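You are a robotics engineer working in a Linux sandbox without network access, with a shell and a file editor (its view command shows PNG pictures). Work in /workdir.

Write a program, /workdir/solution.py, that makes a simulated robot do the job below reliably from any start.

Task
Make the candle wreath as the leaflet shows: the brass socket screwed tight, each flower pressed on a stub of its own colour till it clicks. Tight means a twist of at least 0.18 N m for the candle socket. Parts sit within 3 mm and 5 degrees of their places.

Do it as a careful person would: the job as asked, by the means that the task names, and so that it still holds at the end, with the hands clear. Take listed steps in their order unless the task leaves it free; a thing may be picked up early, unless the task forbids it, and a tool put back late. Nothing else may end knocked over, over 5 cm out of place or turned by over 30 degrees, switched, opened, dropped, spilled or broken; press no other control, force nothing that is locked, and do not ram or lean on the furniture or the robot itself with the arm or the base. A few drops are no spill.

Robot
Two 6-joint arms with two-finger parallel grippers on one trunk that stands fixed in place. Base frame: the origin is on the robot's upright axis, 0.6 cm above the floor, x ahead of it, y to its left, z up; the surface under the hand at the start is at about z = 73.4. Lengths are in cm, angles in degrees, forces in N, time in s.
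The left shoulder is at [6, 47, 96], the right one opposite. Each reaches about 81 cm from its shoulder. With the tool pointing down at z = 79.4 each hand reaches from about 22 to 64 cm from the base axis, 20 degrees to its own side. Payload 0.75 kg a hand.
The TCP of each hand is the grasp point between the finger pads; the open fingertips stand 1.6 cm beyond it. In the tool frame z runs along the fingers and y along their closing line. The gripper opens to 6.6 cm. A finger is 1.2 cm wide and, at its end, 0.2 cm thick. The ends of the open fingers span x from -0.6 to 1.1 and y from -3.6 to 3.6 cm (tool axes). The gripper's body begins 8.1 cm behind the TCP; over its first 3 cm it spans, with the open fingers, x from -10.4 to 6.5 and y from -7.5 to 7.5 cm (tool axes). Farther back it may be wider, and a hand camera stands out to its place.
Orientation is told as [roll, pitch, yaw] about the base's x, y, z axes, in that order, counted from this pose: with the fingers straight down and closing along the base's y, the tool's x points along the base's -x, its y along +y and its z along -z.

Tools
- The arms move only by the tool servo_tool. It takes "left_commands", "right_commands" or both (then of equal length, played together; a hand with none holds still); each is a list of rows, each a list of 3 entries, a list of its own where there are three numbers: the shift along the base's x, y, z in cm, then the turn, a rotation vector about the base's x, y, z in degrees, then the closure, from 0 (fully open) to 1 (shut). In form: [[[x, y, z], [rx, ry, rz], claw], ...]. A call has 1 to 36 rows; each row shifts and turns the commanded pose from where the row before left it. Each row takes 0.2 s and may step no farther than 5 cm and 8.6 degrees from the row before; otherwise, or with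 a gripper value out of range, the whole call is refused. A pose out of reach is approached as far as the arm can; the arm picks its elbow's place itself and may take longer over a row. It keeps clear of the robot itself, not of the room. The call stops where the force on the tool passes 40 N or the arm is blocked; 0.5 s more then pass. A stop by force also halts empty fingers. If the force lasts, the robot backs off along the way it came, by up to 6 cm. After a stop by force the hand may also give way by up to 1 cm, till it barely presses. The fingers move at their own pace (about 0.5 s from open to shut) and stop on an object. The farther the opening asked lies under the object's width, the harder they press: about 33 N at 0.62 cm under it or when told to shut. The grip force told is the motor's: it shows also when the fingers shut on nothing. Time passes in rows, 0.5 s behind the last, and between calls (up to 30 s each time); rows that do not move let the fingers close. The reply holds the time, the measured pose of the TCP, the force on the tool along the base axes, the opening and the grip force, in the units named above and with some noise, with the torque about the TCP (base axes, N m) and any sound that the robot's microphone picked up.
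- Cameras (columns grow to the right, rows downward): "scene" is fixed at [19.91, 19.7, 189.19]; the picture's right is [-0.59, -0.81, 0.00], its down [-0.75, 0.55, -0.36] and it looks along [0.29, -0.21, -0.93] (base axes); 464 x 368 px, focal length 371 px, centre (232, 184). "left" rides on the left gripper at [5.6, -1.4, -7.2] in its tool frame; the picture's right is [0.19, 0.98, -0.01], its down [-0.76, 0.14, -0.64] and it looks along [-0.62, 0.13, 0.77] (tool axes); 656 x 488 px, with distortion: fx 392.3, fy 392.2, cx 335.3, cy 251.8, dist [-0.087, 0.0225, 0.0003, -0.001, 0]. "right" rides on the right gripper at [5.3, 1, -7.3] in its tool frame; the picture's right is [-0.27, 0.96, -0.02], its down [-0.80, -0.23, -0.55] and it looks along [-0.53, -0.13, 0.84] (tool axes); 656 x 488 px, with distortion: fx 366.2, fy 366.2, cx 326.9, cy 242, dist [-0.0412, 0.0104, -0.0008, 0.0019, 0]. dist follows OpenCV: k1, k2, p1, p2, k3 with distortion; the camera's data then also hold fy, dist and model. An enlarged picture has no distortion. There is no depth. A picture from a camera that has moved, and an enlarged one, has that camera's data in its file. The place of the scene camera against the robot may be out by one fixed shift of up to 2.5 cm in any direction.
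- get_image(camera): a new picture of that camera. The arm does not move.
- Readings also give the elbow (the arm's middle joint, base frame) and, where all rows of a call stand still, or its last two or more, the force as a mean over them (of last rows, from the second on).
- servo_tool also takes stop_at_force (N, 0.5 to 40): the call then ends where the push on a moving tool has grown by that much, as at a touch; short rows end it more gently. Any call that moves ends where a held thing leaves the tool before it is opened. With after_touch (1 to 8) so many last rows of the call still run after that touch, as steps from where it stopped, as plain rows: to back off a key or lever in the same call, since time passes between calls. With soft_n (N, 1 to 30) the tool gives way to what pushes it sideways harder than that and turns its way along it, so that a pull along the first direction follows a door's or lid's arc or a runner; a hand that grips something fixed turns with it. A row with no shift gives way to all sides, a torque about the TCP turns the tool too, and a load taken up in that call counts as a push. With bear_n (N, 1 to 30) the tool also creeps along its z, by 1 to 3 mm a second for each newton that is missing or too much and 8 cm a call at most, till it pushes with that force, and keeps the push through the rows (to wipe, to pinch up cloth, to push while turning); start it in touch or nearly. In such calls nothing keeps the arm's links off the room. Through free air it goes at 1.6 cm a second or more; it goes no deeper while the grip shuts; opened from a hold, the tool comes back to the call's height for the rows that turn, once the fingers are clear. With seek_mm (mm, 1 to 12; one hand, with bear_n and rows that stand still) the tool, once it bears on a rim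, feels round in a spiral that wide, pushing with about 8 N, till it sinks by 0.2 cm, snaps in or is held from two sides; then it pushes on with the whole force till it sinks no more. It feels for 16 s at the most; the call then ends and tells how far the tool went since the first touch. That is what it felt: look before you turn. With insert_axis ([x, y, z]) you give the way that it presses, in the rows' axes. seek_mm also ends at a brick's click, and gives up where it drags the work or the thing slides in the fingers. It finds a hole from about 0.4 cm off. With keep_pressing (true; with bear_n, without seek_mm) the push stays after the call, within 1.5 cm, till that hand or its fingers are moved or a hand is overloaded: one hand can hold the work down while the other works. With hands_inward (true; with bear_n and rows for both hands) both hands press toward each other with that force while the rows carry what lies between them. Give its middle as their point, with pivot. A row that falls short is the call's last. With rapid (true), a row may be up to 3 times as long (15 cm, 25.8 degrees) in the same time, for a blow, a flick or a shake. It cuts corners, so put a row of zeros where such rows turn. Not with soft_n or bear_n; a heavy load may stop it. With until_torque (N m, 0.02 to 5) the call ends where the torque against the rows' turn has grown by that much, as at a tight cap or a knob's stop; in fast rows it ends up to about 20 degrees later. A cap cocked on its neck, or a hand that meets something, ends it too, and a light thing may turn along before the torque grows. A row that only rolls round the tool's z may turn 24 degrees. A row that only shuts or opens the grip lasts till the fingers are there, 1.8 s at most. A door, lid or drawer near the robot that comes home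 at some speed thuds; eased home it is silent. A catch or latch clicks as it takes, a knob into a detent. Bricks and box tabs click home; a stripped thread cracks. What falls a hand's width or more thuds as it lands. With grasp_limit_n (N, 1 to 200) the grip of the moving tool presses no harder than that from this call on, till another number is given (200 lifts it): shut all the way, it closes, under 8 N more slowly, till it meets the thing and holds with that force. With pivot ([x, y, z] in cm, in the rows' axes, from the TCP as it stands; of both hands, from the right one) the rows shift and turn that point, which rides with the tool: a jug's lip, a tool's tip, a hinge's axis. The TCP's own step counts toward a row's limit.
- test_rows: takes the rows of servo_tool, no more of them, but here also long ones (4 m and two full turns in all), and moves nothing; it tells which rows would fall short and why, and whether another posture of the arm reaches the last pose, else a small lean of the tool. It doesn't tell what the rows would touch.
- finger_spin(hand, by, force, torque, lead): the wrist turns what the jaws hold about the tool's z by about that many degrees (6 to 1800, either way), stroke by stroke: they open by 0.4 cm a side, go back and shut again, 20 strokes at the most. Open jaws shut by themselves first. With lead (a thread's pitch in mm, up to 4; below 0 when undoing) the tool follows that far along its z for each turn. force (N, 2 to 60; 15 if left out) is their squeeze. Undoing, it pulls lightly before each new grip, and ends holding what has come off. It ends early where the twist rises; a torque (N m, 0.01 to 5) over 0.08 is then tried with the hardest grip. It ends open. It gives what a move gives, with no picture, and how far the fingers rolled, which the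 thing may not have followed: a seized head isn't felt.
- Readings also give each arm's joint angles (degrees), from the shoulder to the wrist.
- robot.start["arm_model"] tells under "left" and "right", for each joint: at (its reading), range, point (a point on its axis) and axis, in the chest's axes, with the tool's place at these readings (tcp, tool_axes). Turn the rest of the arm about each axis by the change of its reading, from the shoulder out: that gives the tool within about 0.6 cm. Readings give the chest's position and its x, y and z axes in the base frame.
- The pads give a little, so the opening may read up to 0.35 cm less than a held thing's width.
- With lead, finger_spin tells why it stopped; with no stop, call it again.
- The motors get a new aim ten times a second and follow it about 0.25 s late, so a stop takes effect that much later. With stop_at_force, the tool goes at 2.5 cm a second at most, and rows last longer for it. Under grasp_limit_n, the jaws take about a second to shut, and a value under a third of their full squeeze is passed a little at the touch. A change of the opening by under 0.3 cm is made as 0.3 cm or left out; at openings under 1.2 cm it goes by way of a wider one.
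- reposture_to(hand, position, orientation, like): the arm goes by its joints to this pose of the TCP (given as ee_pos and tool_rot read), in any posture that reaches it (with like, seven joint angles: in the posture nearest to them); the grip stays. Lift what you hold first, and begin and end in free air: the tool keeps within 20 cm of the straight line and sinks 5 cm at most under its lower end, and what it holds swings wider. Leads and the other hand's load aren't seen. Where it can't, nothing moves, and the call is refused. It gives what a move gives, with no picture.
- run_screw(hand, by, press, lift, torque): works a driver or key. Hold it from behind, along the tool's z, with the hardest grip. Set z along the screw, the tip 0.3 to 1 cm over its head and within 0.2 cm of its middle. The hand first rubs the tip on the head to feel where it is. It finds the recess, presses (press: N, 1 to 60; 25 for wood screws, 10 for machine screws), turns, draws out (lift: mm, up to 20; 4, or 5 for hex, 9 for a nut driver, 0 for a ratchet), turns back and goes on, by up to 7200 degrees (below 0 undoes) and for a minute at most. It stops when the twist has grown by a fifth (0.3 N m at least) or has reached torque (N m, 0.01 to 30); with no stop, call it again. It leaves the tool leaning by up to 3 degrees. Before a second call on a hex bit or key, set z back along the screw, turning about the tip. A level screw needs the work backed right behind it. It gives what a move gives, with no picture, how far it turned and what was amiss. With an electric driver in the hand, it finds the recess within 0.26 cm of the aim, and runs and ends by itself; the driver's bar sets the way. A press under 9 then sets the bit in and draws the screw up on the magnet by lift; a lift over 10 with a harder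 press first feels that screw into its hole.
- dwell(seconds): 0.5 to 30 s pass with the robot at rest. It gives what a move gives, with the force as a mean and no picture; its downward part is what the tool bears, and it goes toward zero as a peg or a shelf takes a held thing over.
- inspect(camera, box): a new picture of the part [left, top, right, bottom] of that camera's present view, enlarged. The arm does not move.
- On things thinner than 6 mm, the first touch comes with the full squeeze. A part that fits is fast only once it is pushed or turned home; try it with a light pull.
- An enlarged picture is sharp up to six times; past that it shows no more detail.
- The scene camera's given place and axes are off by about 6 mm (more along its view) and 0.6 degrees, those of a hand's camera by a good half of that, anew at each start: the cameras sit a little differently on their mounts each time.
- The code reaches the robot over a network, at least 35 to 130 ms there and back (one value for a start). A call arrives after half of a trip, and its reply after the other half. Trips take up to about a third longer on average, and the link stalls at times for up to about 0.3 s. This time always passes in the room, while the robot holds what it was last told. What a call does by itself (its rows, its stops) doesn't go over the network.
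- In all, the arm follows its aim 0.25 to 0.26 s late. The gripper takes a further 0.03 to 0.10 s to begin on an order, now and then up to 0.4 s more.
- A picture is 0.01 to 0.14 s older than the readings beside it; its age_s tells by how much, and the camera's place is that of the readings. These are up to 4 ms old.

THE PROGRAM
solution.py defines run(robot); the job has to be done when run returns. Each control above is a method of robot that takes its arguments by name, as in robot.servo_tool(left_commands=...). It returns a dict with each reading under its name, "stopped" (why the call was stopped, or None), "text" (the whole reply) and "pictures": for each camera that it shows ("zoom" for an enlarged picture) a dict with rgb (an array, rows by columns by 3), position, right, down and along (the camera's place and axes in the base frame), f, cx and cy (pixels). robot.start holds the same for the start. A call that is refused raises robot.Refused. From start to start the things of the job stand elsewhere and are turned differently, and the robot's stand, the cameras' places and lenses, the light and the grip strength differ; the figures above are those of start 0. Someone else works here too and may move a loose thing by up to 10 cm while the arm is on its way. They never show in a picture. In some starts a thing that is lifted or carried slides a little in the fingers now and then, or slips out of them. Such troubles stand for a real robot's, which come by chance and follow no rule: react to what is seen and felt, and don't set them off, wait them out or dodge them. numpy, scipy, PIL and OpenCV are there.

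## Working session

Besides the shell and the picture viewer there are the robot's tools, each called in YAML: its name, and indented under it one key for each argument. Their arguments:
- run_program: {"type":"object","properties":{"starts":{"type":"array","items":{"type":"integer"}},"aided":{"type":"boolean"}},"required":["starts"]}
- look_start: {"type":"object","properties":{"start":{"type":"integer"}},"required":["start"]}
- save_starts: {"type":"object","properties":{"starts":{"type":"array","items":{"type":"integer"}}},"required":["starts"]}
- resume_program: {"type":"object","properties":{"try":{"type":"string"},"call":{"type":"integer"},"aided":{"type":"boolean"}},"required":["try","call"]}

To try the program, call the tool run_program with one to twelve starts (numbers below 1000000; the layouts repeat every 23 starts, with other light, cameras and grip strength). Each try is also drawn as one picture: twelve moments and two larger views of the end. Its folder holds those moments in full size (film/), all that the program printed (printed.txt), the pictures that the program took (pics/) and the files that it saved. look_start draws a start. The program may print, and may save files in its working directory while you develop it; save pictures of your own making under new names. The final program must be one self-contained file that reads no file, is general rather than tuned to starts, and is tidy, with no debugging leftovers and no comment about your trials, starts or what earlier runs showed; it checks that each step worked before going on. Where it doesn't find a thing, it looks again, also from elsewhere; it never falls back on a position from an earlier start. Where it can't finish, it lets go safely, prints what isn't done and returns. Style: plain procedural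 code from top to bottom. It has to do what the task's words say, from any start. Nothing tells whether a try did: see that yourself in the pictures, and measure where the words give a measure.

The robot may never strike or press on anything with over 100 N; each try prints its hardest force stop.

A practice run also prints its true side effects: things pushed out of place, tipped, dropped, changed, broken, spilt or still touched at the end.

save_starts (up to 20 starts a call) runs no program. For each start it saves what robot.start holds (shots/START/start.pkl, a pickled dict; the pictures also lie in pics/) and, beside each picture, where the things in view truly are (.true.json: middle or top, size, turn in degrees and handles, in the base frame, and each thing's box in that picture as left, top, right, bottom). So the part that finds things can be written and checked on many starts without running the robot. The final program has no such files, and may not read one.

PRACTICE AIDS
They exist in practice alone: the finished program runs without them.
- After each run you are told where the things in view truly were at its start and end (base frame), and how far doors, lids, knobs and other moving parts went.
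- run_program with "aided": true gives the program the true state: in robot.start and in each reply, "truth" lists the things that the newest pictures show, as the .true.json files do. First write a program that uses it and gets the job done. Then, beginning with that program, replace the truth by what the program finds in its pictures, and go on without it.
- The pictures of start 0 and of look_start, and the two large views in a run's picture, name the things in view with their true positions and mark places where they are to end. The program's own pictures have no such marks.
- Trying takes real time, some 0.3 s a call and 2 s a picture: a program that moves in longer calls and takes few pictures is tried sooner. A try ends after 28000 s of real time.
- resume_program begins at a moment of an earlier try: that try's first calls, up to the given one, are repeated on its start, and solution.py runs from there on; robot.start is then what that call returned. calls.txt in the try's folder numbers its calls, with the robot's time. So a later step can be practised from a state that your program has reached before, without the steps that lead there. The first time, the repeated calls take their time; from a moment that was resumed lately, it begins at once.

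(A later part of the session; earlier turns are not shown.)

View /workdir/tmp/a.png

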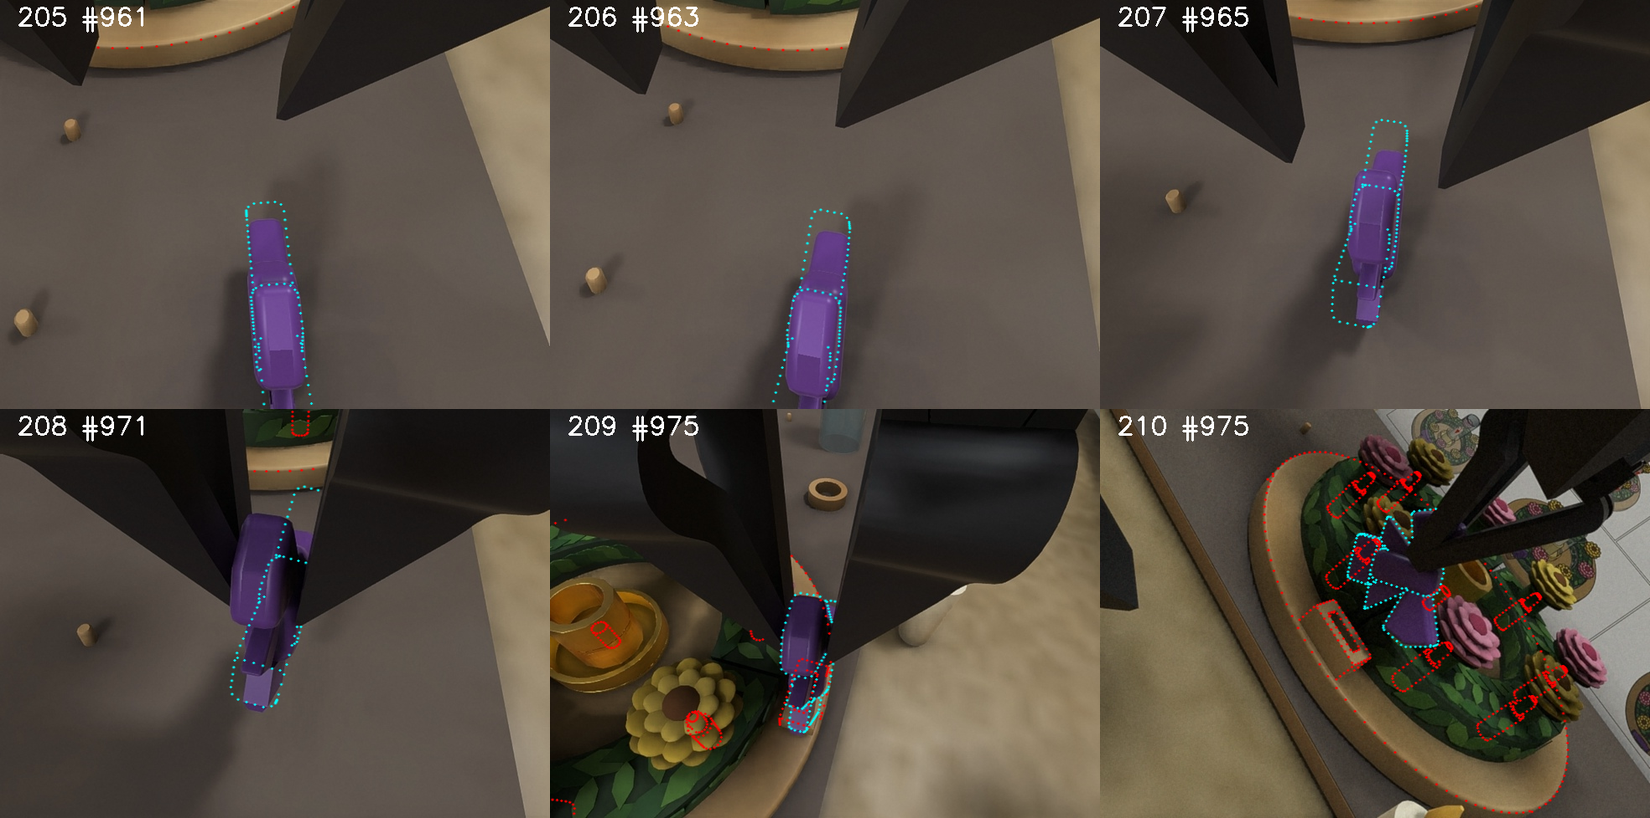

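```bash
cd /workdir && wc -l src/*.py && cat src/10_geometry.py src/20_solids.py src/25_models.py
```

```text
  102 src/10_geometry.py
   89 src/20_solids.py
  104 src/25_models.py
  173 src/30_vision.py
  206 src/40_arms.py
  145 src/45_room.py
  148 src/50_calibration.py
  170 src/60_grips.py
  170 src/62_finding.py
   83 src/65_watching.py
  233 src/70_handling.py
  209 src/80_fitting.py
  127 src/90_main.py
 1959 total
"""Assemble the candle wreath with two arms.

Lengths are in cm and angles in degrees; poses are 4x4 matrices in the base frame.
"""
import cv2
import numpy as np
from scipy import ndimage
from scipy.optimize import least_squares
from scipy.spatial import ConvexHull, cKDTree
from scipy.spatial.transform import Rotation

# ---------------------------------------------------------------- geometry

X, Y, Z = np.eye(3)


def unit(v):
    v = np.asarray(v, float)
    return v / np.maximum(np.linalg.norm(v, axis=-1, keepdims=True), 1e-12)


def length(v):
    return np.linalg.norm(v, axis=-1)


def heading(v):
    return np.degrees(np.arctan2(v[1], v[0]))


def toward(angle):
    return np.array([np.cos(np.radians(angle)), np.sin(np.radians(angle)), 0.0])


def wrapped(angle):
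    return (angle + 180.0) % 360.0 - 180.0


def angle_between(a, b):
    return np.degrees(np.arccos(np.clip(unit(a) @ unit(b), -1, 1)))


def shift(v):
    pose = np.eye(4)
    pose[:3, 3] = v
    return pose


def turn(vector, about=None):
    """The turn by a rotation vector, about the origin or a given point."""
    pose = np.eye(4)
    pose[:3, :3] = cv2.Rodrigues(np.radians(np.asarray(vector, float)))[0]
    if about is not None:
        pose[:3, 3] = about - pose[:3, :3] @ about
    return pose


def turn_vector(pose):
    return Rotation.from_matrix(pose[:3, :3]).as_rotvec(degrees=True)


def turn_onto(a, b, about=None):
    """The shortest turn that takes direction a to direction b."""
    return turn(unit(np.cross(a, b)) * angle_between(a, b), about)


def twist(six):
    pose = turn(six[3:6])
    pose[:3, 3] = six[:3]
    return pose


def untwist(pose):
    return np.r_[pose[:3, 3], turn_vector(pose)]


def inverse(pose):
    return np.linalg.inv(pose)


def moved(pose, points):
    return np.asarray(points, float) @ pose[:3, :3].T + pose[:3, 3]


def place(pose):
    return pose[:3, 3].copy()


def standing(position, yaw=0.0):
    return shift(position) @ turn(Z * yaw)


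def grid(xs, ys):
    return np.stack(np.meshgrid(xs, ys, [0.0], indexing="ij"), axis=-1).reshape(-1, 3)


def patch(radius, step):
    """Level shifts that fill a circle."""
    steps = np.arange(-np.ceil(radius / step), np.ceil(radius / step) + 1) * step
    shifts = grid(steps, steps)
    return shifts[length(shifts) <= steps[-1]]


# ---------------------------------------------------------------- solids
# A solid holds triangles (for hiding), points on its edges with the normals of the two faces
# that meet there (for outlines), and painted points on its skin (for colour and clearance).

PAINTS = ["wood", "brass", "foot", "green", "pink", "yellow", "purple", "cream", "glass", "other"]


def loft(rings, paints, step=0.3):
    """The solid spanned by polygons of equal corner count; one paint, or one for each band."""
    a = np.asarray(rings, float)
    b = np.roll(a, -1, axis=1)
    names = [paints] * (len(a) - 1) if isinstance(paints, str) else paints
    paint = np.repeat([PAINTS.index(name) for name in names], a.shape[1]).reshape(len(a) - 1, -1)
    cross = np.cross(b[1:] - a[:-1], a[1:] - b[:-1])
    normal = unit(cross)
    start = np.r_[a[1:-1], a[:-1]].reshape(-1, 3)
    span = np.r_[b[1:-1], a[1:]].reshape(-1, 3) - start
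    one = np.r_[normal[:-1], normal].reshape(-1, 3)
    two = np.r_[normal[1:], np.roll(normal, 1, axis=1)].reshape(-1, 3)
    bend = (one * two).sum(1)
    sharp = (bend < 0.6) | np.r_[paint[:-1] != paint[1:], paint < 0].ravel()
    count = np.where(sharp | (bend < 0.9999), np.ceil(length(span) / step - 1e-6), 0).astype(int)
    i = np.repeat(np.arange(len(count)), count)
    along = (np.arange(len(i)) - (np.cumsum(count) - count)[i] + 0.5) / count[i]
    quads = np.stack([a[:-1], b[:-1], b[1:], a[1:]], axis=2).reshape(-1, 4, 3)
    faces = np.r_[quads[:, :3], quads[:, [0, 2, 3]]]
    faces = faces[length(np.cross(faces[:, 1] - faces[:, 0], faces[:, 2] - faces[:, 0])) > 1e-6]
    area = np.cumsum(length(cross).ravel() / 2)
    k = np.arange(int(area[-1] / step ** 2) + 1)
    j = np.searchsorted(area, (k + 0.5) * area[-1] / len(k))
    u, v = (k * 0.7549 % 1)[:, None], (k * 0.5698 % 1)[:, None]
    q = quads[j]
    skin = (q[:, 0] * (1 - u) + q[:, 1] * u) * (1 - v) + (q[:, 3] * (1 - u) + q[:, 2] * u) * v
    return {"faces": faces, "edge": start[i] + span[i] * along[:, None], "span": span[i] / count[i, None],
            "one": one[i], "two": two[i], "sharp": sharp[i],
            "skin": skin, "normal": normal.reshape(-1, 3)[j], "paint": paint.ravel()[j]}


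def lathe(profile, paints, sides=32, step=0.3):
    """A solid of revolution about z from (radius, height) pairs."""
    circle = np.array([toward(360.0 * (k + 0.5) / sides) for k in range(sides)])
    return loft([circle * radius + Z * height for radius, height in profile], paints, step)


def prism(corners, low, high, paint, step=0.3):
    """An upright prism over a convex, counter-clockwise polygon."""
    ring = np.c_[corners, np.zeros(len(corners))]
    middle = np.tile(ring.mean(0), (len(ring), 1))
    return loft([middle + Z * low, ring + Z * low, ring + Z * high, middle + Z * high], paint, step)


def rectangle(x0, x1, y0, y1):
    return np.array([[x0, y0], [x1, y0], [x1, y1], [x0, y1]], float)


def posed(solid, pose):
    out = dict(solid, span=solid["span"] @ pose[:3, :3].T)
    for key in ("faces", "edge", "skin"):
        out[key] = moved(pose, solid[key])
    for key in ("one", "two", "normal"):
        out[key] = unit(solid[key] @ inverse(pose[:3, :3]))
    return out


def scaled(solid, size):
    return posed(solid, np.diag([size, size, size, 1.0]))


def joined(solids):
    return {key: np.concatenate([solid[key] for solid in solids]) for key in solids[0]}


def hull(points):
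    """The convex hull of points: its corners, triangles and bounding planes."""
    found = ConvexHull(points)
    return {"corners": found.points[found.vertices], "faces": found.points[found.simplices],
            "planes": np.unique(found.equations.round(6), axis=0)}


def block(x0, x1, y0, y1, z0, z1):
    return np.array([[x, y, z] for x in (x0, x1) for y in (y0, y1) for z in (z0, z1)], float)


def outermost(points):
    """A few points that span nearly the same hull as all of them."""
    ways = [toward(angle) * np.cos(rise) + Z * np.sin(rise) for angle in range(0, 360, 30) for rise in (-1.2, -0.3, 0.3, 1.2)]
    return points[np.unique((points @ np.transpose(ways)).argmax(0))]


# ---------------------------------------------------------------- the kit, at its nominal size

BASE_RADIUS, BASE_THICKNESS, STUB_CIRCLE, SLOT_OUT = 12.205, 1.54, 8.02, 11.12
STUB_SHOULDER, STUB_TOP, STUD_TOP, SLOT_TOP = 2.34, 3.47, 1.58, 1.33
RING_FLOOR, SOCKET_FLOOR, CHIMNEY_HEIGHT = 0.22, 1.84, 10.45
STUB_ANGLES = 22.5 + 45.0 * np.arange(8)
BOARD_HALF, BOARD_THICKNESS = np.array([15.03, 43.97]), 1.04


def slot_block(x, y, height):
    steps = [(x, y, 0), (x, y, height), (0.34, 1.045, height), (0.34, 1.045, 0)]
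    return loft([np.c_[rectangle(-x, x, -y, y), [z] * 4] for x, y, z in steps], "wood")


def base_disc():
    return lathe([(BASE_RADIUS, -BASE_THICKNESS), (BASE_RADIUS, 0), (0, 0)], "wood", 120, 0.7)


def base_solid():
    """The wooden base; its origin is the foot of the stud and its slot lies toward -x."""
    stub = lathe([(0, 0), (0.48, 0), (0.48, STUB_SHOULDER), (0.3, STUB_SHOULDER), (0.3, 3.23), (0.18, STUB_TOP),
                  (0, STUB_TOP)], "other", 16)
    stud = lathe([(0, 0), (0.35, 0), (0.35, STUD_TOP), (0, STUD_TOP)], "other", 16)
    stubs = [posed(stub, shift(toward(angle) * STUB_CIRCLE)) for angle in STUB_ANGLES]
    return joined([base_disc(), stud, posed(slot_block(0.78, 1.585, SLOT_TOP), shift(-X * SLOT_OUT))] + stubs)


def board_fittings():
    peg = lathe([(0.28, 0), (0.28, 0.8), (0, 0.8)], "wood", 12)
    cup = lathe([(1.8, 0), (1.8, 1.17), (1.19, 1.17), (1.19, 0)], "wood")
    pegs = [posed(peg, shift([0.49, side * (17.54 + 7.3 * k), 0])) for side in (-1, 1) for k in range(4)]
    return joined(pegs + [posed(cup, shift([-8.52, -18.05, 0])), posed(slot_block(1.1, 1.8, 1.42), shift([-8.5, 36.5, 0]))])


def board_solid():
    """The work board with its pegs and holders; its origin is the middle of its top."""
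    x, y = BOARD_HALF
    return joined([prism(rectangle(-x, x, -y, y), -BOARD_THICKNESS, 0, "other", 1.0), board_fittings()])


def leaflet_solid():
    """The leaflet, leaning back behind the board, in the board's frame."""
    card = prism(rectangle(0, 0.4, -21.1, 21.1), 0, 30.2, "other", 0.7)
    return posed(card, shift([15.6, 0, -0.5]) @ turn(Y * 30.3))


def ring_solid():
    profile = [(0.47, RING_FLOOR), (0.47, 0), (2.905, 0), (2.905, RING_FLOOR), (2.905, 1.31), (2.64, 1.31), (2.64, RING_FLOOR)]
    return lathe(profile + profile[:2], ["foot"] * 3 + ["brass"] * 5, 40)


def socket_solid():
    profile = [(0, 1.5), (0.36, 1.5), (0.36, 0), (1.6, 0), (1.6, 1.87), (1.6, 3.66), (1.19, 3.66), (1.19, SOCKET_FLOOR),
               (0, SOCKET_FLOOR)]
    return lathe(profile, ["foot"] * 4 + ["brass"] * 4, 12)


def arc_solid():
    """A quarter of the wreath; its origin lies under its middle and its outer side toward +x."""
    section = np.array([(6.21, 0), (6.21, 2.1), (9.83, 2.1), (9.83, 0)])
    rings = [section[:, :1] * toward(angle) + section[:, 1:] * Z for angle in np.linspace(-44.2, 44.2, 15)]
    body = loft([np.tile(rings[0].mean(0), (4, 1))] + rings + [np.tile(rings[-1].mean(0), (4, 1))], "green")
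    hole = lathe([(0.66, 2.101), (0.56, 2.101), (0.56, 0), (0.66, 0)], "other", 16, 0.2)
    holes = [posed(hole, shift(toward(angle) * STUB_CIRCLE)) for angle in (-22.5, 22.5)]
    return posed(joined([body] + holes), shift(-X * STUB_CIRCLE))


def flower_solid(colour):
    stem = [(0, 1.1), (0.32, 1.1), (0.32, 0), (0.88, 0), (0.92, 1.31), (1.6, 1.69), (1.3, 1.98)]
    petals = [(1.84, 2.23), (1.2, 2.48), (1.76, 2.73), (0.9, 2.77), (1.24, 2.97), (0.616, 2.99)]
    return lathe(stem + petals + [(0.35, 3.18), (0, 3.22)], ["green"] * 6 + [colour] * 6 + ["other"] * 2, 24)


def slab(corners, half, bevel):
    """A piece of the bow: a convex, counter-clockwise polygon in the x-z plane, with bevelled edges."""
    outer = np.array(corners, float)
    inward = unit(np.roll(outer, -1, 0) - outer)[:, ::-1] * [-1, 1]
    mitre = inward + np.roll(inward, 1, 0)
    inner = outer + bevel * mitre / (mitre * inward).sum(1)[:, None]
    middle = outer * 0 + outer.mean(0)
    layers = [(middle, -half), (inner, -half), (outer, bevel - half), (outer, half - bevel), (inner, half), (middle, half)]
    return posed(loft([np.c_[ring, [y] * len(ring)] for ring, y in layers], "purple", 0.25), turn(X * 90))


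def bow_solid():
    wing = slab([(0.5, 2.9), (2.56, 2.26), (3.0, 3.38), (2.56, 4.6), (0.5, 3.75)], 0.515, 0.13)
    tail = slab([(0.5, 1.87), (1.02, 1.13), (2.07, 1.2), (0.5, 3.14)], 0.27, 0.02)
    knot = [(0.48, 1.1), (0.68, 1.35), (0.68, 3.8), (0.48, 4.05)]
    knot = slab(knot + [(-x, z) for x, z in knot[::-1]], 0.6, 0.2)
    steps = [(0, 0, 0), (0.87, 0.19, 0), (1.005, 0.313, 0.14), (1.005, 0.313, 1.09), (0, 0, 1.09)]
    tab = loft([np.c_[rectangle(-x, x, -y, y), [z] * 4] for x, y, z in steps], "purple", 0.2)
    return joined([knot, tab] + [posed(piece, turn(Z * angle)) for piece in (wing, tail) for angle in (0, 180)])


def candle_solid():
    body = [(0, 0), (0.98, 0), (1.105, 0.12), (1.105, 5.95), (0.915, 6.18), (0.2, 6.18)]
    return lathe(body + [(0.457, 6.8), (0.11, 7.98), (0, 7.98)], ["cream"] * 5 + ["brass"] * 3, 24)


def chimney_solid():
    profile = [(2.27, CHIMNEY_HEIGHT), (2.27, 0), (2.5, 0), (2.5, CHIMNEY_HEIGHT)]
    return lathe(profile + profile[:2], "glass", 40)
```

```bash
cd /workdir && cat src/30_vision.py src/40_arms.py
```

```text
# ---------------------------------------------------------------- fitting solids to pictures
# A view holds a picture ("rgb"), its camera's pose and pinhole ("f", "c") and the triangles of
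# whatever is known to stand in the way ("screens").

SHOWN = 0.25


def as_view(picture):
    pose = shift(picture["position"])
    axes = np.array([picture["right"], picture["down"], picture["along"]], float).T
    pose[:3, :3] = Rotation.from_matrix(axes).as_matrix()
    return {"rgb": np.asarray(picture["rgb"], np.uint8), "pose": pose, "f": float(picture["f"]),
            "c": np.array([picture["cx"], picture["cy"]], float) - 0.5, "screens": np.zeros((0, 3, 3))}


def project(view, points):
    local = (np.asarray(points, float) - view["pose"][:3, 3]) @ view["pose"][:3, :3]
    return view["f"] * local[..., :2] / np.maximum(local[..., 2:], 1e-3) + view["c"]


def on_level(view, pixels, height):
    """Where the rays through these pixels meet a level plane."""
    flat = (np.asarray(pixels, float) - view["c"]) / view["f"]
    rays = np.concatenate([flat, np.ones_like(flat[..., :1])], axis=-1) @ view["pose"][:3, :3].T
    eye = place(view["pose"])
    return eye + rays * (height - eye[2]) / np.minimum(rays[..., 2:], -1e-3)


def in_picture(view, pixels, border=2):
    rows, columns = view["rgb"].shape[:2]
    return np.all((pixels >= border) & (pixels <= [columns - 1 - border, rows - 1 - border]), axis=-1)


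def sample(image, pixels):
    count = pixels.size // 2
    values = cv2.remap(image, np.resize(pixels.astype(np.float32), (count // 256 + 1, 256, 2)), None, cv2.INTER_LINEAR)
    return values.reshape(-1, *image.shape[2:])[:count].reshape(pixels.shape[:-1] + image.shape[2:])


def hidden(eye, points, faces, slack=0.12):
    """Which points lie behind any of the triangles."""
    behind = np.zeros(len(points), bool)
    a, b, c = corners = (faces - eye).transpose(1, 0, 2)
    middle = corners.mean(0)
    radius = length(corners - middle).max(0) / length(middle)
    spread, middle = np.where(radius < 1, np.arcsin(np.minimum(radius, 1)), np.pi), unit(middle)
    sides = np.array([np.cross(b, c), np.cross(c, a), np.cross(a, b)])
    volume = (sides[2] * c).sum(1)
    sides = (sides / np.where(np.abs(volume) < 1e-9, 1e-9, volume)[:, None]).astype(np.float32)
    for first in range(0, len(points), 150):
        rays = points[first:first + 150] - eye
        axis = unit(unit(rays).mean(0))
        cone = np.arccos(np.clip((unit(rays) @ axis).min(), -1, 1))
        near = np.arccos(np.clip(middle @ axis, -1, 1)) < cone + spread
        u, v, w = sides[:, near] @ (rays - slack * unit(rays)).T.astype(np.float32)
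        behind[first:first + 150] = ((u > 0) & (v > 0) & (w > 0) & (u + v + w > 1)).any(0)
    return behind


def outline(solid, pose, view):
    """The visible edge points of a solid, with their normals in the picture and their lengths."""
    eye = moved(inverse(pose), place(view["pose"]))
    look = unit(eye - solid["edge"])
    one, two = (look * solid["one"]).sum(1), (look * solid["two"]).sum(1)
    i = np.flatnonzero((one * two < 0) | (solid["sharp"] & (one > 0.08) & (two > 0.08)))
    i = i[in_picture(view, project(view, moved(pose, solid["edge"][i])))]
    i = i[~hidden(eye, solid["edge"][i] + 0.02 * unit(solid["one"][i] + solid["two"][i]), solid["faces"])]
    i = i[~hidden(place(view["pose"]), moved(pose, solid["edge"][i]), view["screens"])]
    points = moved(pose, solid["edge"][i])
    run = project(view, points + 0.01 * solid["span"][i] @ pose[:3, :3].T) - project(view, points)
    weight = length(np.cross(solid["span"][i], look[i])) * np.where(one[i] * two[i] < 0, 1.0, 0.6)
    return points, unit(run[:, ::-1] * [1, -1]), np.minimum(weight, 0.3)


def close_up(view, points, margin, detail):
    """The part of a view around these points, at no more than detail pixels a cm, with its edge maps."""
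    per_cm = view["f"] / length(points.mean(0) - place(view["pose"]))
    pixels = project(view, points)
    size = np.array(view["rgb"].shape[1::-1])
    low = np.clip(pixels.min(0) - margin * per_cm - 6, 0, size - 16).astype(int)
    high = np.clip(pixels.max(0) + margin * per_cm + 6, low + 16, size).astype(int)
    rgb = view["rgb"][low[1]:high[1], low[0]:high[0]]
    factor = min(1.0, max(detail / per_cm, 8 / (high - low).min()))
    if factor < 1:
        rgb = cv2.resize(rgb, None, fx=factor, fy=factor, interpolation=cv2.INTER_AREA)
    lab = cv2.cvtColor(rgb.astype(np.float32) / 255, cv2.COLOR_RGB2Lab) * np.float32([0.7, 1, 1])
    lab = cv2.GaussianBlur(lab, (0, 0), 0.7)
    gx, gy = cv2.Scharr(lab, cv2.CV_32F, 1, 0) / 32, cv2.Scharr(lab, cv2.CV_32F, 0, 1) / 32
    xx, yy, xy = (gx * gx).sum(2), (gy * gy).sum(2), (gx * gy).sum(2)
    edges = np.dstack([xx - yy, 2 * xy])
    faint = np.float32(np.clip(8 * np.percentile(xx + yy, 30), 0.3, 1.5))
    return dict(view, rgb=rgb, f=view["f"] * factor, c=(view["c"] - low + 0.5) * factor - 0.5,
                per_cm=per_cm * factor, edges=edges, ways=edges / (xx + yy + faint)[..., None])


def edge_response(field, pixels, normals):
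    """How much of an edge with these normals the field has at these pixels (points by trials)."""
    value = sample(field, pixels)
    nx, ny = normals[:, :1], normals[:, 1:]
    return value[..., 0] * (nx * nx - ny * ny) + value[..., 1] * 2 * nx * ny


def sweep(view, solid, pose, shifts):
    """How well a solid's outline lies on the picture's edges, for each of these shifts."""
    points, normals, weight = outline(solid, pose, view)
    if len(points) < 5:
        return np.zeros(len(shifts))
    return weight @ edge_response(view["ways"], project(view, points[:, None] + shifts), normals) / weight.sum()


def shown(view, solid, pose):
    """How clearly a view shows a solid's outline at this pose, from about 0 to 1."""
    return sweep(close_up(view, moved(pose, solid["skin"][::5]), 1, 10), solid, pose, np.zeros((1, 3)))[0]


def edges_near(view, pixels, normals, reach):
    """The offsets along the normals at which the picture has edges, and how clear these are."""
    steps = np.arange(-np.ceil(reach) - 1, np.ceil(reach) + 1.1, 0.5)
    across = pixels[:, None] + steps[None, :, None] * normals[:, None]
    height = ndimage.gaussian_filter1d(np.sqrt(np.maximum(edge_response(view["edges"], across, normals), 0)), 1.0)
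    left, mid, right = height[:, :-2], height[:, 1:-1], height[:, 2:]
    clear = np.maximum(edge_response(view["ways"], across[:, 1:-1], normals), 0) ** 2 * ((mid > left) & (mid >= right))
    clear *= np.minimum(1, 2.5 * mid / (ndimage.maximum_filter1d(mid, 15) + 1e-6)) ** 2
    offsets = steps[1:-1] + np.clip(0.25 * (right - left) / np.maximum(2 * mid - left - right, 1e-6), -0.25, 0.25)
    top = np.argsort(-clear, axis=1)[:, :5]
    return np.take_along_axis(offsets, top, 1), np.take_along_axis(clear, top, 1)


def fit(solid, pose, views, spread, frame=None, reach=0.4, detail=45, expected=None):
    """Refine a solid's pose on the edges of the views.

    spread tells how far it may lie from the expected pose: three shifts and three turns in the axes of
    frame and, if given, a change of size. reach is how far the outline may be off at first.
    Returns the pose, the share of the outline found in each view and the covariance in frame's axes.
    """
    spread = np.maximum(np.r_[spread, 0.0][:7], 1e-6)
    frame = shift(place(pose)) if frame is None else frame
    back = inverse(frame)
    state = np.zeros(7) if expected is None else np.r_[untwist(back @ pose @ inverse(expected) @ frame), 0]
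    corners = solid["skin"][::max(1, len(solid["skin"]) // 200)]
    shares, stiffness = np.zeros(len(views)), np.diag(spread ** -2.0)
    while True:
        last = reach * detail <= 3.01
        terms = []
        for k, whole in enumerate(views):
            view = close_up(whole, moved(pose, corners), 2 * reach + 0.4, min(detail, max(14, 7 / reach)))
            points, normals, weight = outline(solid, pose, view)
            if len(points) < 5:
                continue
            pixels = project(view, points)
            width = max(reach * view["per_cm"], 2.5)
            local = moved(back, points)
            nudged = [moved(twist(step), local) for step in np.eye(6) * 1e-3] + [local * 1.001]
            slope = np.array([((project(view, moved(frame, p)) - pixels) * normals).sum(1) * 1e3 for p in nudged]).T
            terms.append((k, slope, *edges_near(view, pixels, normals, 1.5 * width), weight, width))
        change = np.zeros(7)
        for blur in np.geomspace(0.7, 0.3, 8):
            stiffness, pull = np.diag(spread ** -2.0), -state / spread ** 2
            for k, slope, offsets, clear, weight, width in terms:
                miss = (offsets - (slope @ change)[:, None]) / width
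                match = clear * np.exp(-0.5 * (miss / blur) ** 2)
                match *= (weight / (match.sum(1) + 0.15) / (blur * width) ** 2 * 3)[:, None]
                stiffness = stiffness + slope.T @ (slope * match.sum(1)[:, None])
                pull = pull + slope.T @ (match * offsets).sum(1)
                shares[k] = weight @ (np.sqrt(clear) * np.exp(-2 * miss ** 2)).max(1) / weight.sum()
            change = np.linalg.solve(stiffness, pull)
        state += change
        pose = frame @ twist(change) @ np.diag([1 + change[6]] * 3 + [1]) @ back @ pose
        if last:
            return pose, shares, np.linalg.inv(stiffness)[:6, :6]
        reach = max(reach / 2, 3 / detail)


# ---------------------------------------------------------------- the arms
# Joint angles run from the waist to the wrist. "q" are the true ones; the motors read q - zero.

SIDES = {"left": -1, "right": 1}
SHOULDERS = {"left": shift([6, 47, 96]), "right": shift([6, -47, 96])}
UPPER_ARM, FOREARM, HAND_LENGTH = np.array([6.0, 0.0, 30.0]), 30.0, 19.98
FINGERS_DOWN = np.diag([-1.0, 1, -1, 1])
JOINTS_LOW, JOINTS_HIGH = np.array([-120, -50, 24, -140, 16, -165]), np.array([120, 68.5, 150, 140, 120, 165])
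SAG, DEAD_BAND = np.array([0, 1.1, 0.45, 0, 0.1, 0]), np.array([0.14, 0.8, 0.2, 0.1, 0.03, 0.05])
STIFFNESS = np.array([120, 255, 227, 65, 120, 30])
OPENING, FINGERTIP = 6.6, np.array([0.33, 0.0, 1.47])
FINGER_SECTIONS = [(-8.1, -2.4, 2.4, 0.6, 2.9), (-5.0, -2.9, 2.5, 0.55, 2.9), (-3.0, -1.76, 1.71, 0.43, 2.12),
                   (1.47, -0.17, 0.83, 0.0, 0.15)]
FINGER_RINGS = np.array([np.c_[rectangle(*section[1:]), [section[0]] * 4] for section in FINGER_SECTIONS])
FINGERS = {side: [hull(rings.reshape(-1, 3) * [1, side, 1]) for rings in (FINGER_RINGS[:3], FINGER_RINGS[2:])]
           for side in (-1, 1)}
LINK_HULLS = [[hull(block(-3, 9, -5.5, 5.5, 0, 33))],
              [hull(block(-3, 3, -5.5, 5.5, -3, 9)), hull(block(-2.8, 2.8, -3.8, 3.8, 9, 33))],
              [hull(block(-2.5, 2.5, -7.8, 7.8, -11.5, -7.8)), hull(block(-3.6, 3.6, -4.5, 4.5, -23, -10.4)),
               hull(block(-10.8, -3, -2.6, 2.6, -15, -9.3))]]
CAMERA_HULL = hull(block(-1.3, 1.3, -1.3, 1.3, -2.4, -0.05))


class Trouble(Exception):
    """A step that did not work."""


def links(q):
    """The poses of upper arm, forearm and tool against the shoulder."""
    upper = turn(Z * q[0]) @ turn(Y * q[1])
    fore = upper @ shift(UPPER_ARM) @ turn(Y * q[2]) @ turn(Z * q[3])
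    return upper, fore, fore @ shift(Z * FOREARM) @ turn(Y * q[4]) @ turn(Z * q[5]) @ shift(Z * HAND_LENGTH)


def joints_for(tools):
    """The joint angles for tool poses given against the shoulder; too far a pose gets a straight arm."""
    x, y, z = np.moveaxis(tools[..., :3, 3] - HAND_LENGTH * tools[..., :3, 2], -1, 0)
    far, upper, crank = np.sqrt(x * x + y * y + z * z), length(UPPER_ARM), np.arctan2(UPPER_ARM[0], UPPER_ARM[2])
    waist = np.arctan2(y, x)
    shoulder = np.arccos(z / far) - np.arccos(np.clip((far ** 2 + upper ** 2 - FOREARM ** 2) / (2 * far * upper), -1, 1))
    elbow = np.arccos(np.clip((far ** 2 - upper ** 2 - FOREARM ** 2) / (2 * upper * FOREARM), -1, 1))
    slope = shoulder + elbow
    along = np.stack([np.cos(waist) * np.sin(slope), np.sin(waist) * np.sin(slope), np.cos(slope)], axis=-1)
    across = np.stack([-np.sin(waist), np.cos(waist), 0 * waist], axis=-1)
    m = np.stack([np.cross(across, along), across, along], axis=-2) @ tools[..., :3, :3]
    wrist = [np.arctan2(m[..., 1, 2], m[..., 0, 2]), np.arccos(np.clip(m[..., 2, 2], -1, 1)),
             np.arctan2(m[..., 2, 1], -m[..., 2, 0])]
    return np.degrees(np.stack([waist, shoulder - crank, elbow + crank] + wrist, axis=-1))


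def tool_at(arm, q):
    return arm["mount"] @ links(q)[2]


def reach(arm, tools):
    return joints_for(inverse(arm["mount"]) @ tools)


def in_range(q, slack=0):
    return np.all((q >= JOINTS_LOW - slack) & (q <= JOINTS_HIGH + slack), axis=-1)


def parked(arm):
    return np.array([85.0 * SIDES[arm["hand"]], -25, 115, 0, 90, 0])


def other(job, arm):
    return next(each for each in job["arms"] if each is not arm)


def nearest_arm(job, point):
    return min(job["arms"], key=lambda arm: length(place(arm["mount"]) - point))


def fingertips(width):
    """The ends of the fingers as a solid in the tool frame."""
    rings = np.r_[FINGER_RINGS[2:], [np.tile(FINGER_RINGS[-1].mean(0), (4, 1))]] + Y * width / 2
    return joined([loft((rings * [1, side, 1])[:, ::side], "other", 0.1) for side in (-1, 1)])


def arm_hulls(arm, q, width):
    """The convex pieces of an arm, each with its pose; the fingers come first."""
    frames = [arm["mount"] @ frame for frame in links(q)]
    fingers = [(piece, frames[2] @ shift(Y * side * width / 2)) for side in (-1, 1) for piece in FINGERS[side]]
    body = [(piece, frame) for pieces, frame in zip(LINK_HULLS, frames) for piece in pieces]
    return fingers + body + [(CAMERA_HULL, frames[2] @ arm["eye"])]


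def new_arm(robot, hand):
    model = robot.start["arm_model"][hand]
    tool = shift(robot.start[hand + "_ee_pos"])
    tool[:3, :3] = Rotation.from_matrix(np.transpose(model["tool_axes"])).as_matrix()
    lens = as_view(robot.start["pictures"][hand])
    eye = inverse(tool) @ lens["pose"]
    return {"hand": hand, "mount": SHOULDERS[hand], "zero": np.zeros(6), "lens": lens, "eye": eye, "told_eye": eye,
            "aim": joints_for(inverse(SHOULDERS[hand]) @ tool) - SAG, "way": np.zeros(6),
            "claw": 0.0, "load": None, "grip": None, "booked": []}


def listen(job, reply):
    job["heard"] += " ".join(line for line in reply["text"].splitlines() if line.startswith("heard"))


def take_readings(job, reply):
    job["reply"] = reply
    listen(job, reply)
    for arm in job["arms"]:
        hand = arm["hand"]
        tool = shift(reply[hand + "_ee_pos"])
        tool[:3, :3] = Rotation.from_euler("xyz", reply[hand + "_tool_rot"], degrees=True).as_matrix()
        arm["read"] = joints_for(inverse(SHOULDERS[hand]) @ tool @ FINGERS_DOWN)
        arm["q"] = arm["read"] + arm["zero"]
        arm["tool"] = tool_at(arm, arm["q"])
        arm["width"] = reply[hand + "_gripper_width"]
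        arm["force"] = np.array(reply.get(hand + "_mean force", reply[hand + "_contact_force"]))
        arm["twist"] = reply[hand + "_moment"][2]
        if arm["load"]:
            arm["load"]["pose"] = arm["tool"] @ arm["grip"]


def rows_between(arm, start, end, pace):
    """Rows that take the aim along a straight line in joint space, by up to pace degrees each."""
    count = int(np.abs(end - start)[:5].max() / pace) + 1
    while True:
        tools = [links(q)[2] for q in np.linspace(start, end, count + 1)]
        steps = [(place(b) - place(a), turn_vector(b @ inverse(a))) for a, b in zip(tools, tools[1:])]
        if all(length(step) < 4.9 and length(spin) < 8.5 for step, spin in steps):
            return [[step.tolist(), spin.tolist(), arm["claw"]] for step, spin in steps]
        count += 1


def steer(job, arm, aims, pace, rest=0, **options):
    """Send the motors through these aims. Tells whether the whole way was played."""
    rows = []
    for aim in aims:
        aim = np.minimum(np.maximum(aim, JOINTS_LOW - 6), JOINTS_HIGH + [6, 1.3, 6, 6, 5, 6])
        rows += rows_between(arm, arm["aim"], aim, pace)
        arm["aim"] = aim
    rows += [[[0, 0, 0], [0, 0, 0], arm["claw"]]] * rest
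    for first in range(0, len(rows), 36):
        reply = job["robot"].servo_tool(**{arm["hand"] + "_commands": rows[first:first + 36]}, **options)
        take_readings(job, reply)
        stopped = reply["stopped"] or "out of reach" in reply["text"]
        if stopped:
            arm["aim"] = arm["read"] - SAG
        if arm["load"] and arm["width"] < 0.35:
            lost, arm["load"] = arm["load"], None
            raise Trouble("the %s has slipped out of the fingers" % lost["kind"])
        if stopped:
            return False
    return True


def glide(job, arm, path, pace=7.0, rest=0, learn=0.7, **options):
    """Move through true joint angles. The aim leads by sag and friction; a miss in free air corrects it."""
    aims, last = [], arm["q"]
    for q in path:
        way = np.where(np.abs(q - last) > 0.06, np.sign(q - last), arm["way"])
        if way[1] != arm["way"][1]:
            aims.append(last - arm["zero"] - SAG + way * DEAD_BAND)
        aims.append(q - arm["zero"] - SAG + way * DEAD_BAND)
        arm["way"], last = way, q
    done = steer(job, arm, aims, pace, rest, **options)
    if done:
        arm["aim"] = arm["aim"] - learn * np.clip(last - arm["q"], -1.5, 1.5)
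    return done


def set_jaws(arm, width):
    """The jaws go to this width with the next move."""
    arm["claw"] = float(np.clip(1 - width / OPENING, 0, 1))


def line(start, end, step):
    """Poses along a straight line."""
    way, spin = place(end) - place(start), turn_vector(end @ inverse(start))
    shares = np.linspace(0, 1, int(max(length(way), length(spin) / 4) / step) + 2)[1:]
    return np.array([shift(way * share) @ turn(spin * share, place(start)) @ start for share in shares])


def move(job, arm, goal, step=1.0, learn=0.7):
    """Take the tool along a straight line."""
    path = reach(arm, line(arm["tool"], goal, step))
    if not in_range(path[-1], 5):
        raise Trouble("the %s arm does not reach its goal" % arm["hand"])
    return glide(job, arm, path, rest=1, learn=learn)


def raised(arm, q, height=5.0):
    """The posture with the tool about this much higher, by the shoulder alone."""
    return q - np.eye(6)[1] * np.degrees(height / length((place(tool_at(arm, q)) - place(arm["mount"]))[:2]))


def work_jaws(job, arm, width, force=200):
    set_jaws(arm, width)
    steer(job, arm, [], 1, rest=2, grasp_limit_n=force)


def push(job, arm, goal, point, force, **options):
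    """Keep the tool at the goal and press down at a point, by setting each soft joint's aim beyond it."""
    q = reach(arm, goal)
    local = moved(inverse(goal), point)
    drops = np.array([point[2] - moved(tool_at(arm, q + step), local)[2] for step in np.eye(6) * 0.1]) / 0.1
    return glide(job, arm, [q + force * drops * np.degrees(1) ** 2 / 100 / STIFFNESS], 0.6, 2, 0, **options)
```

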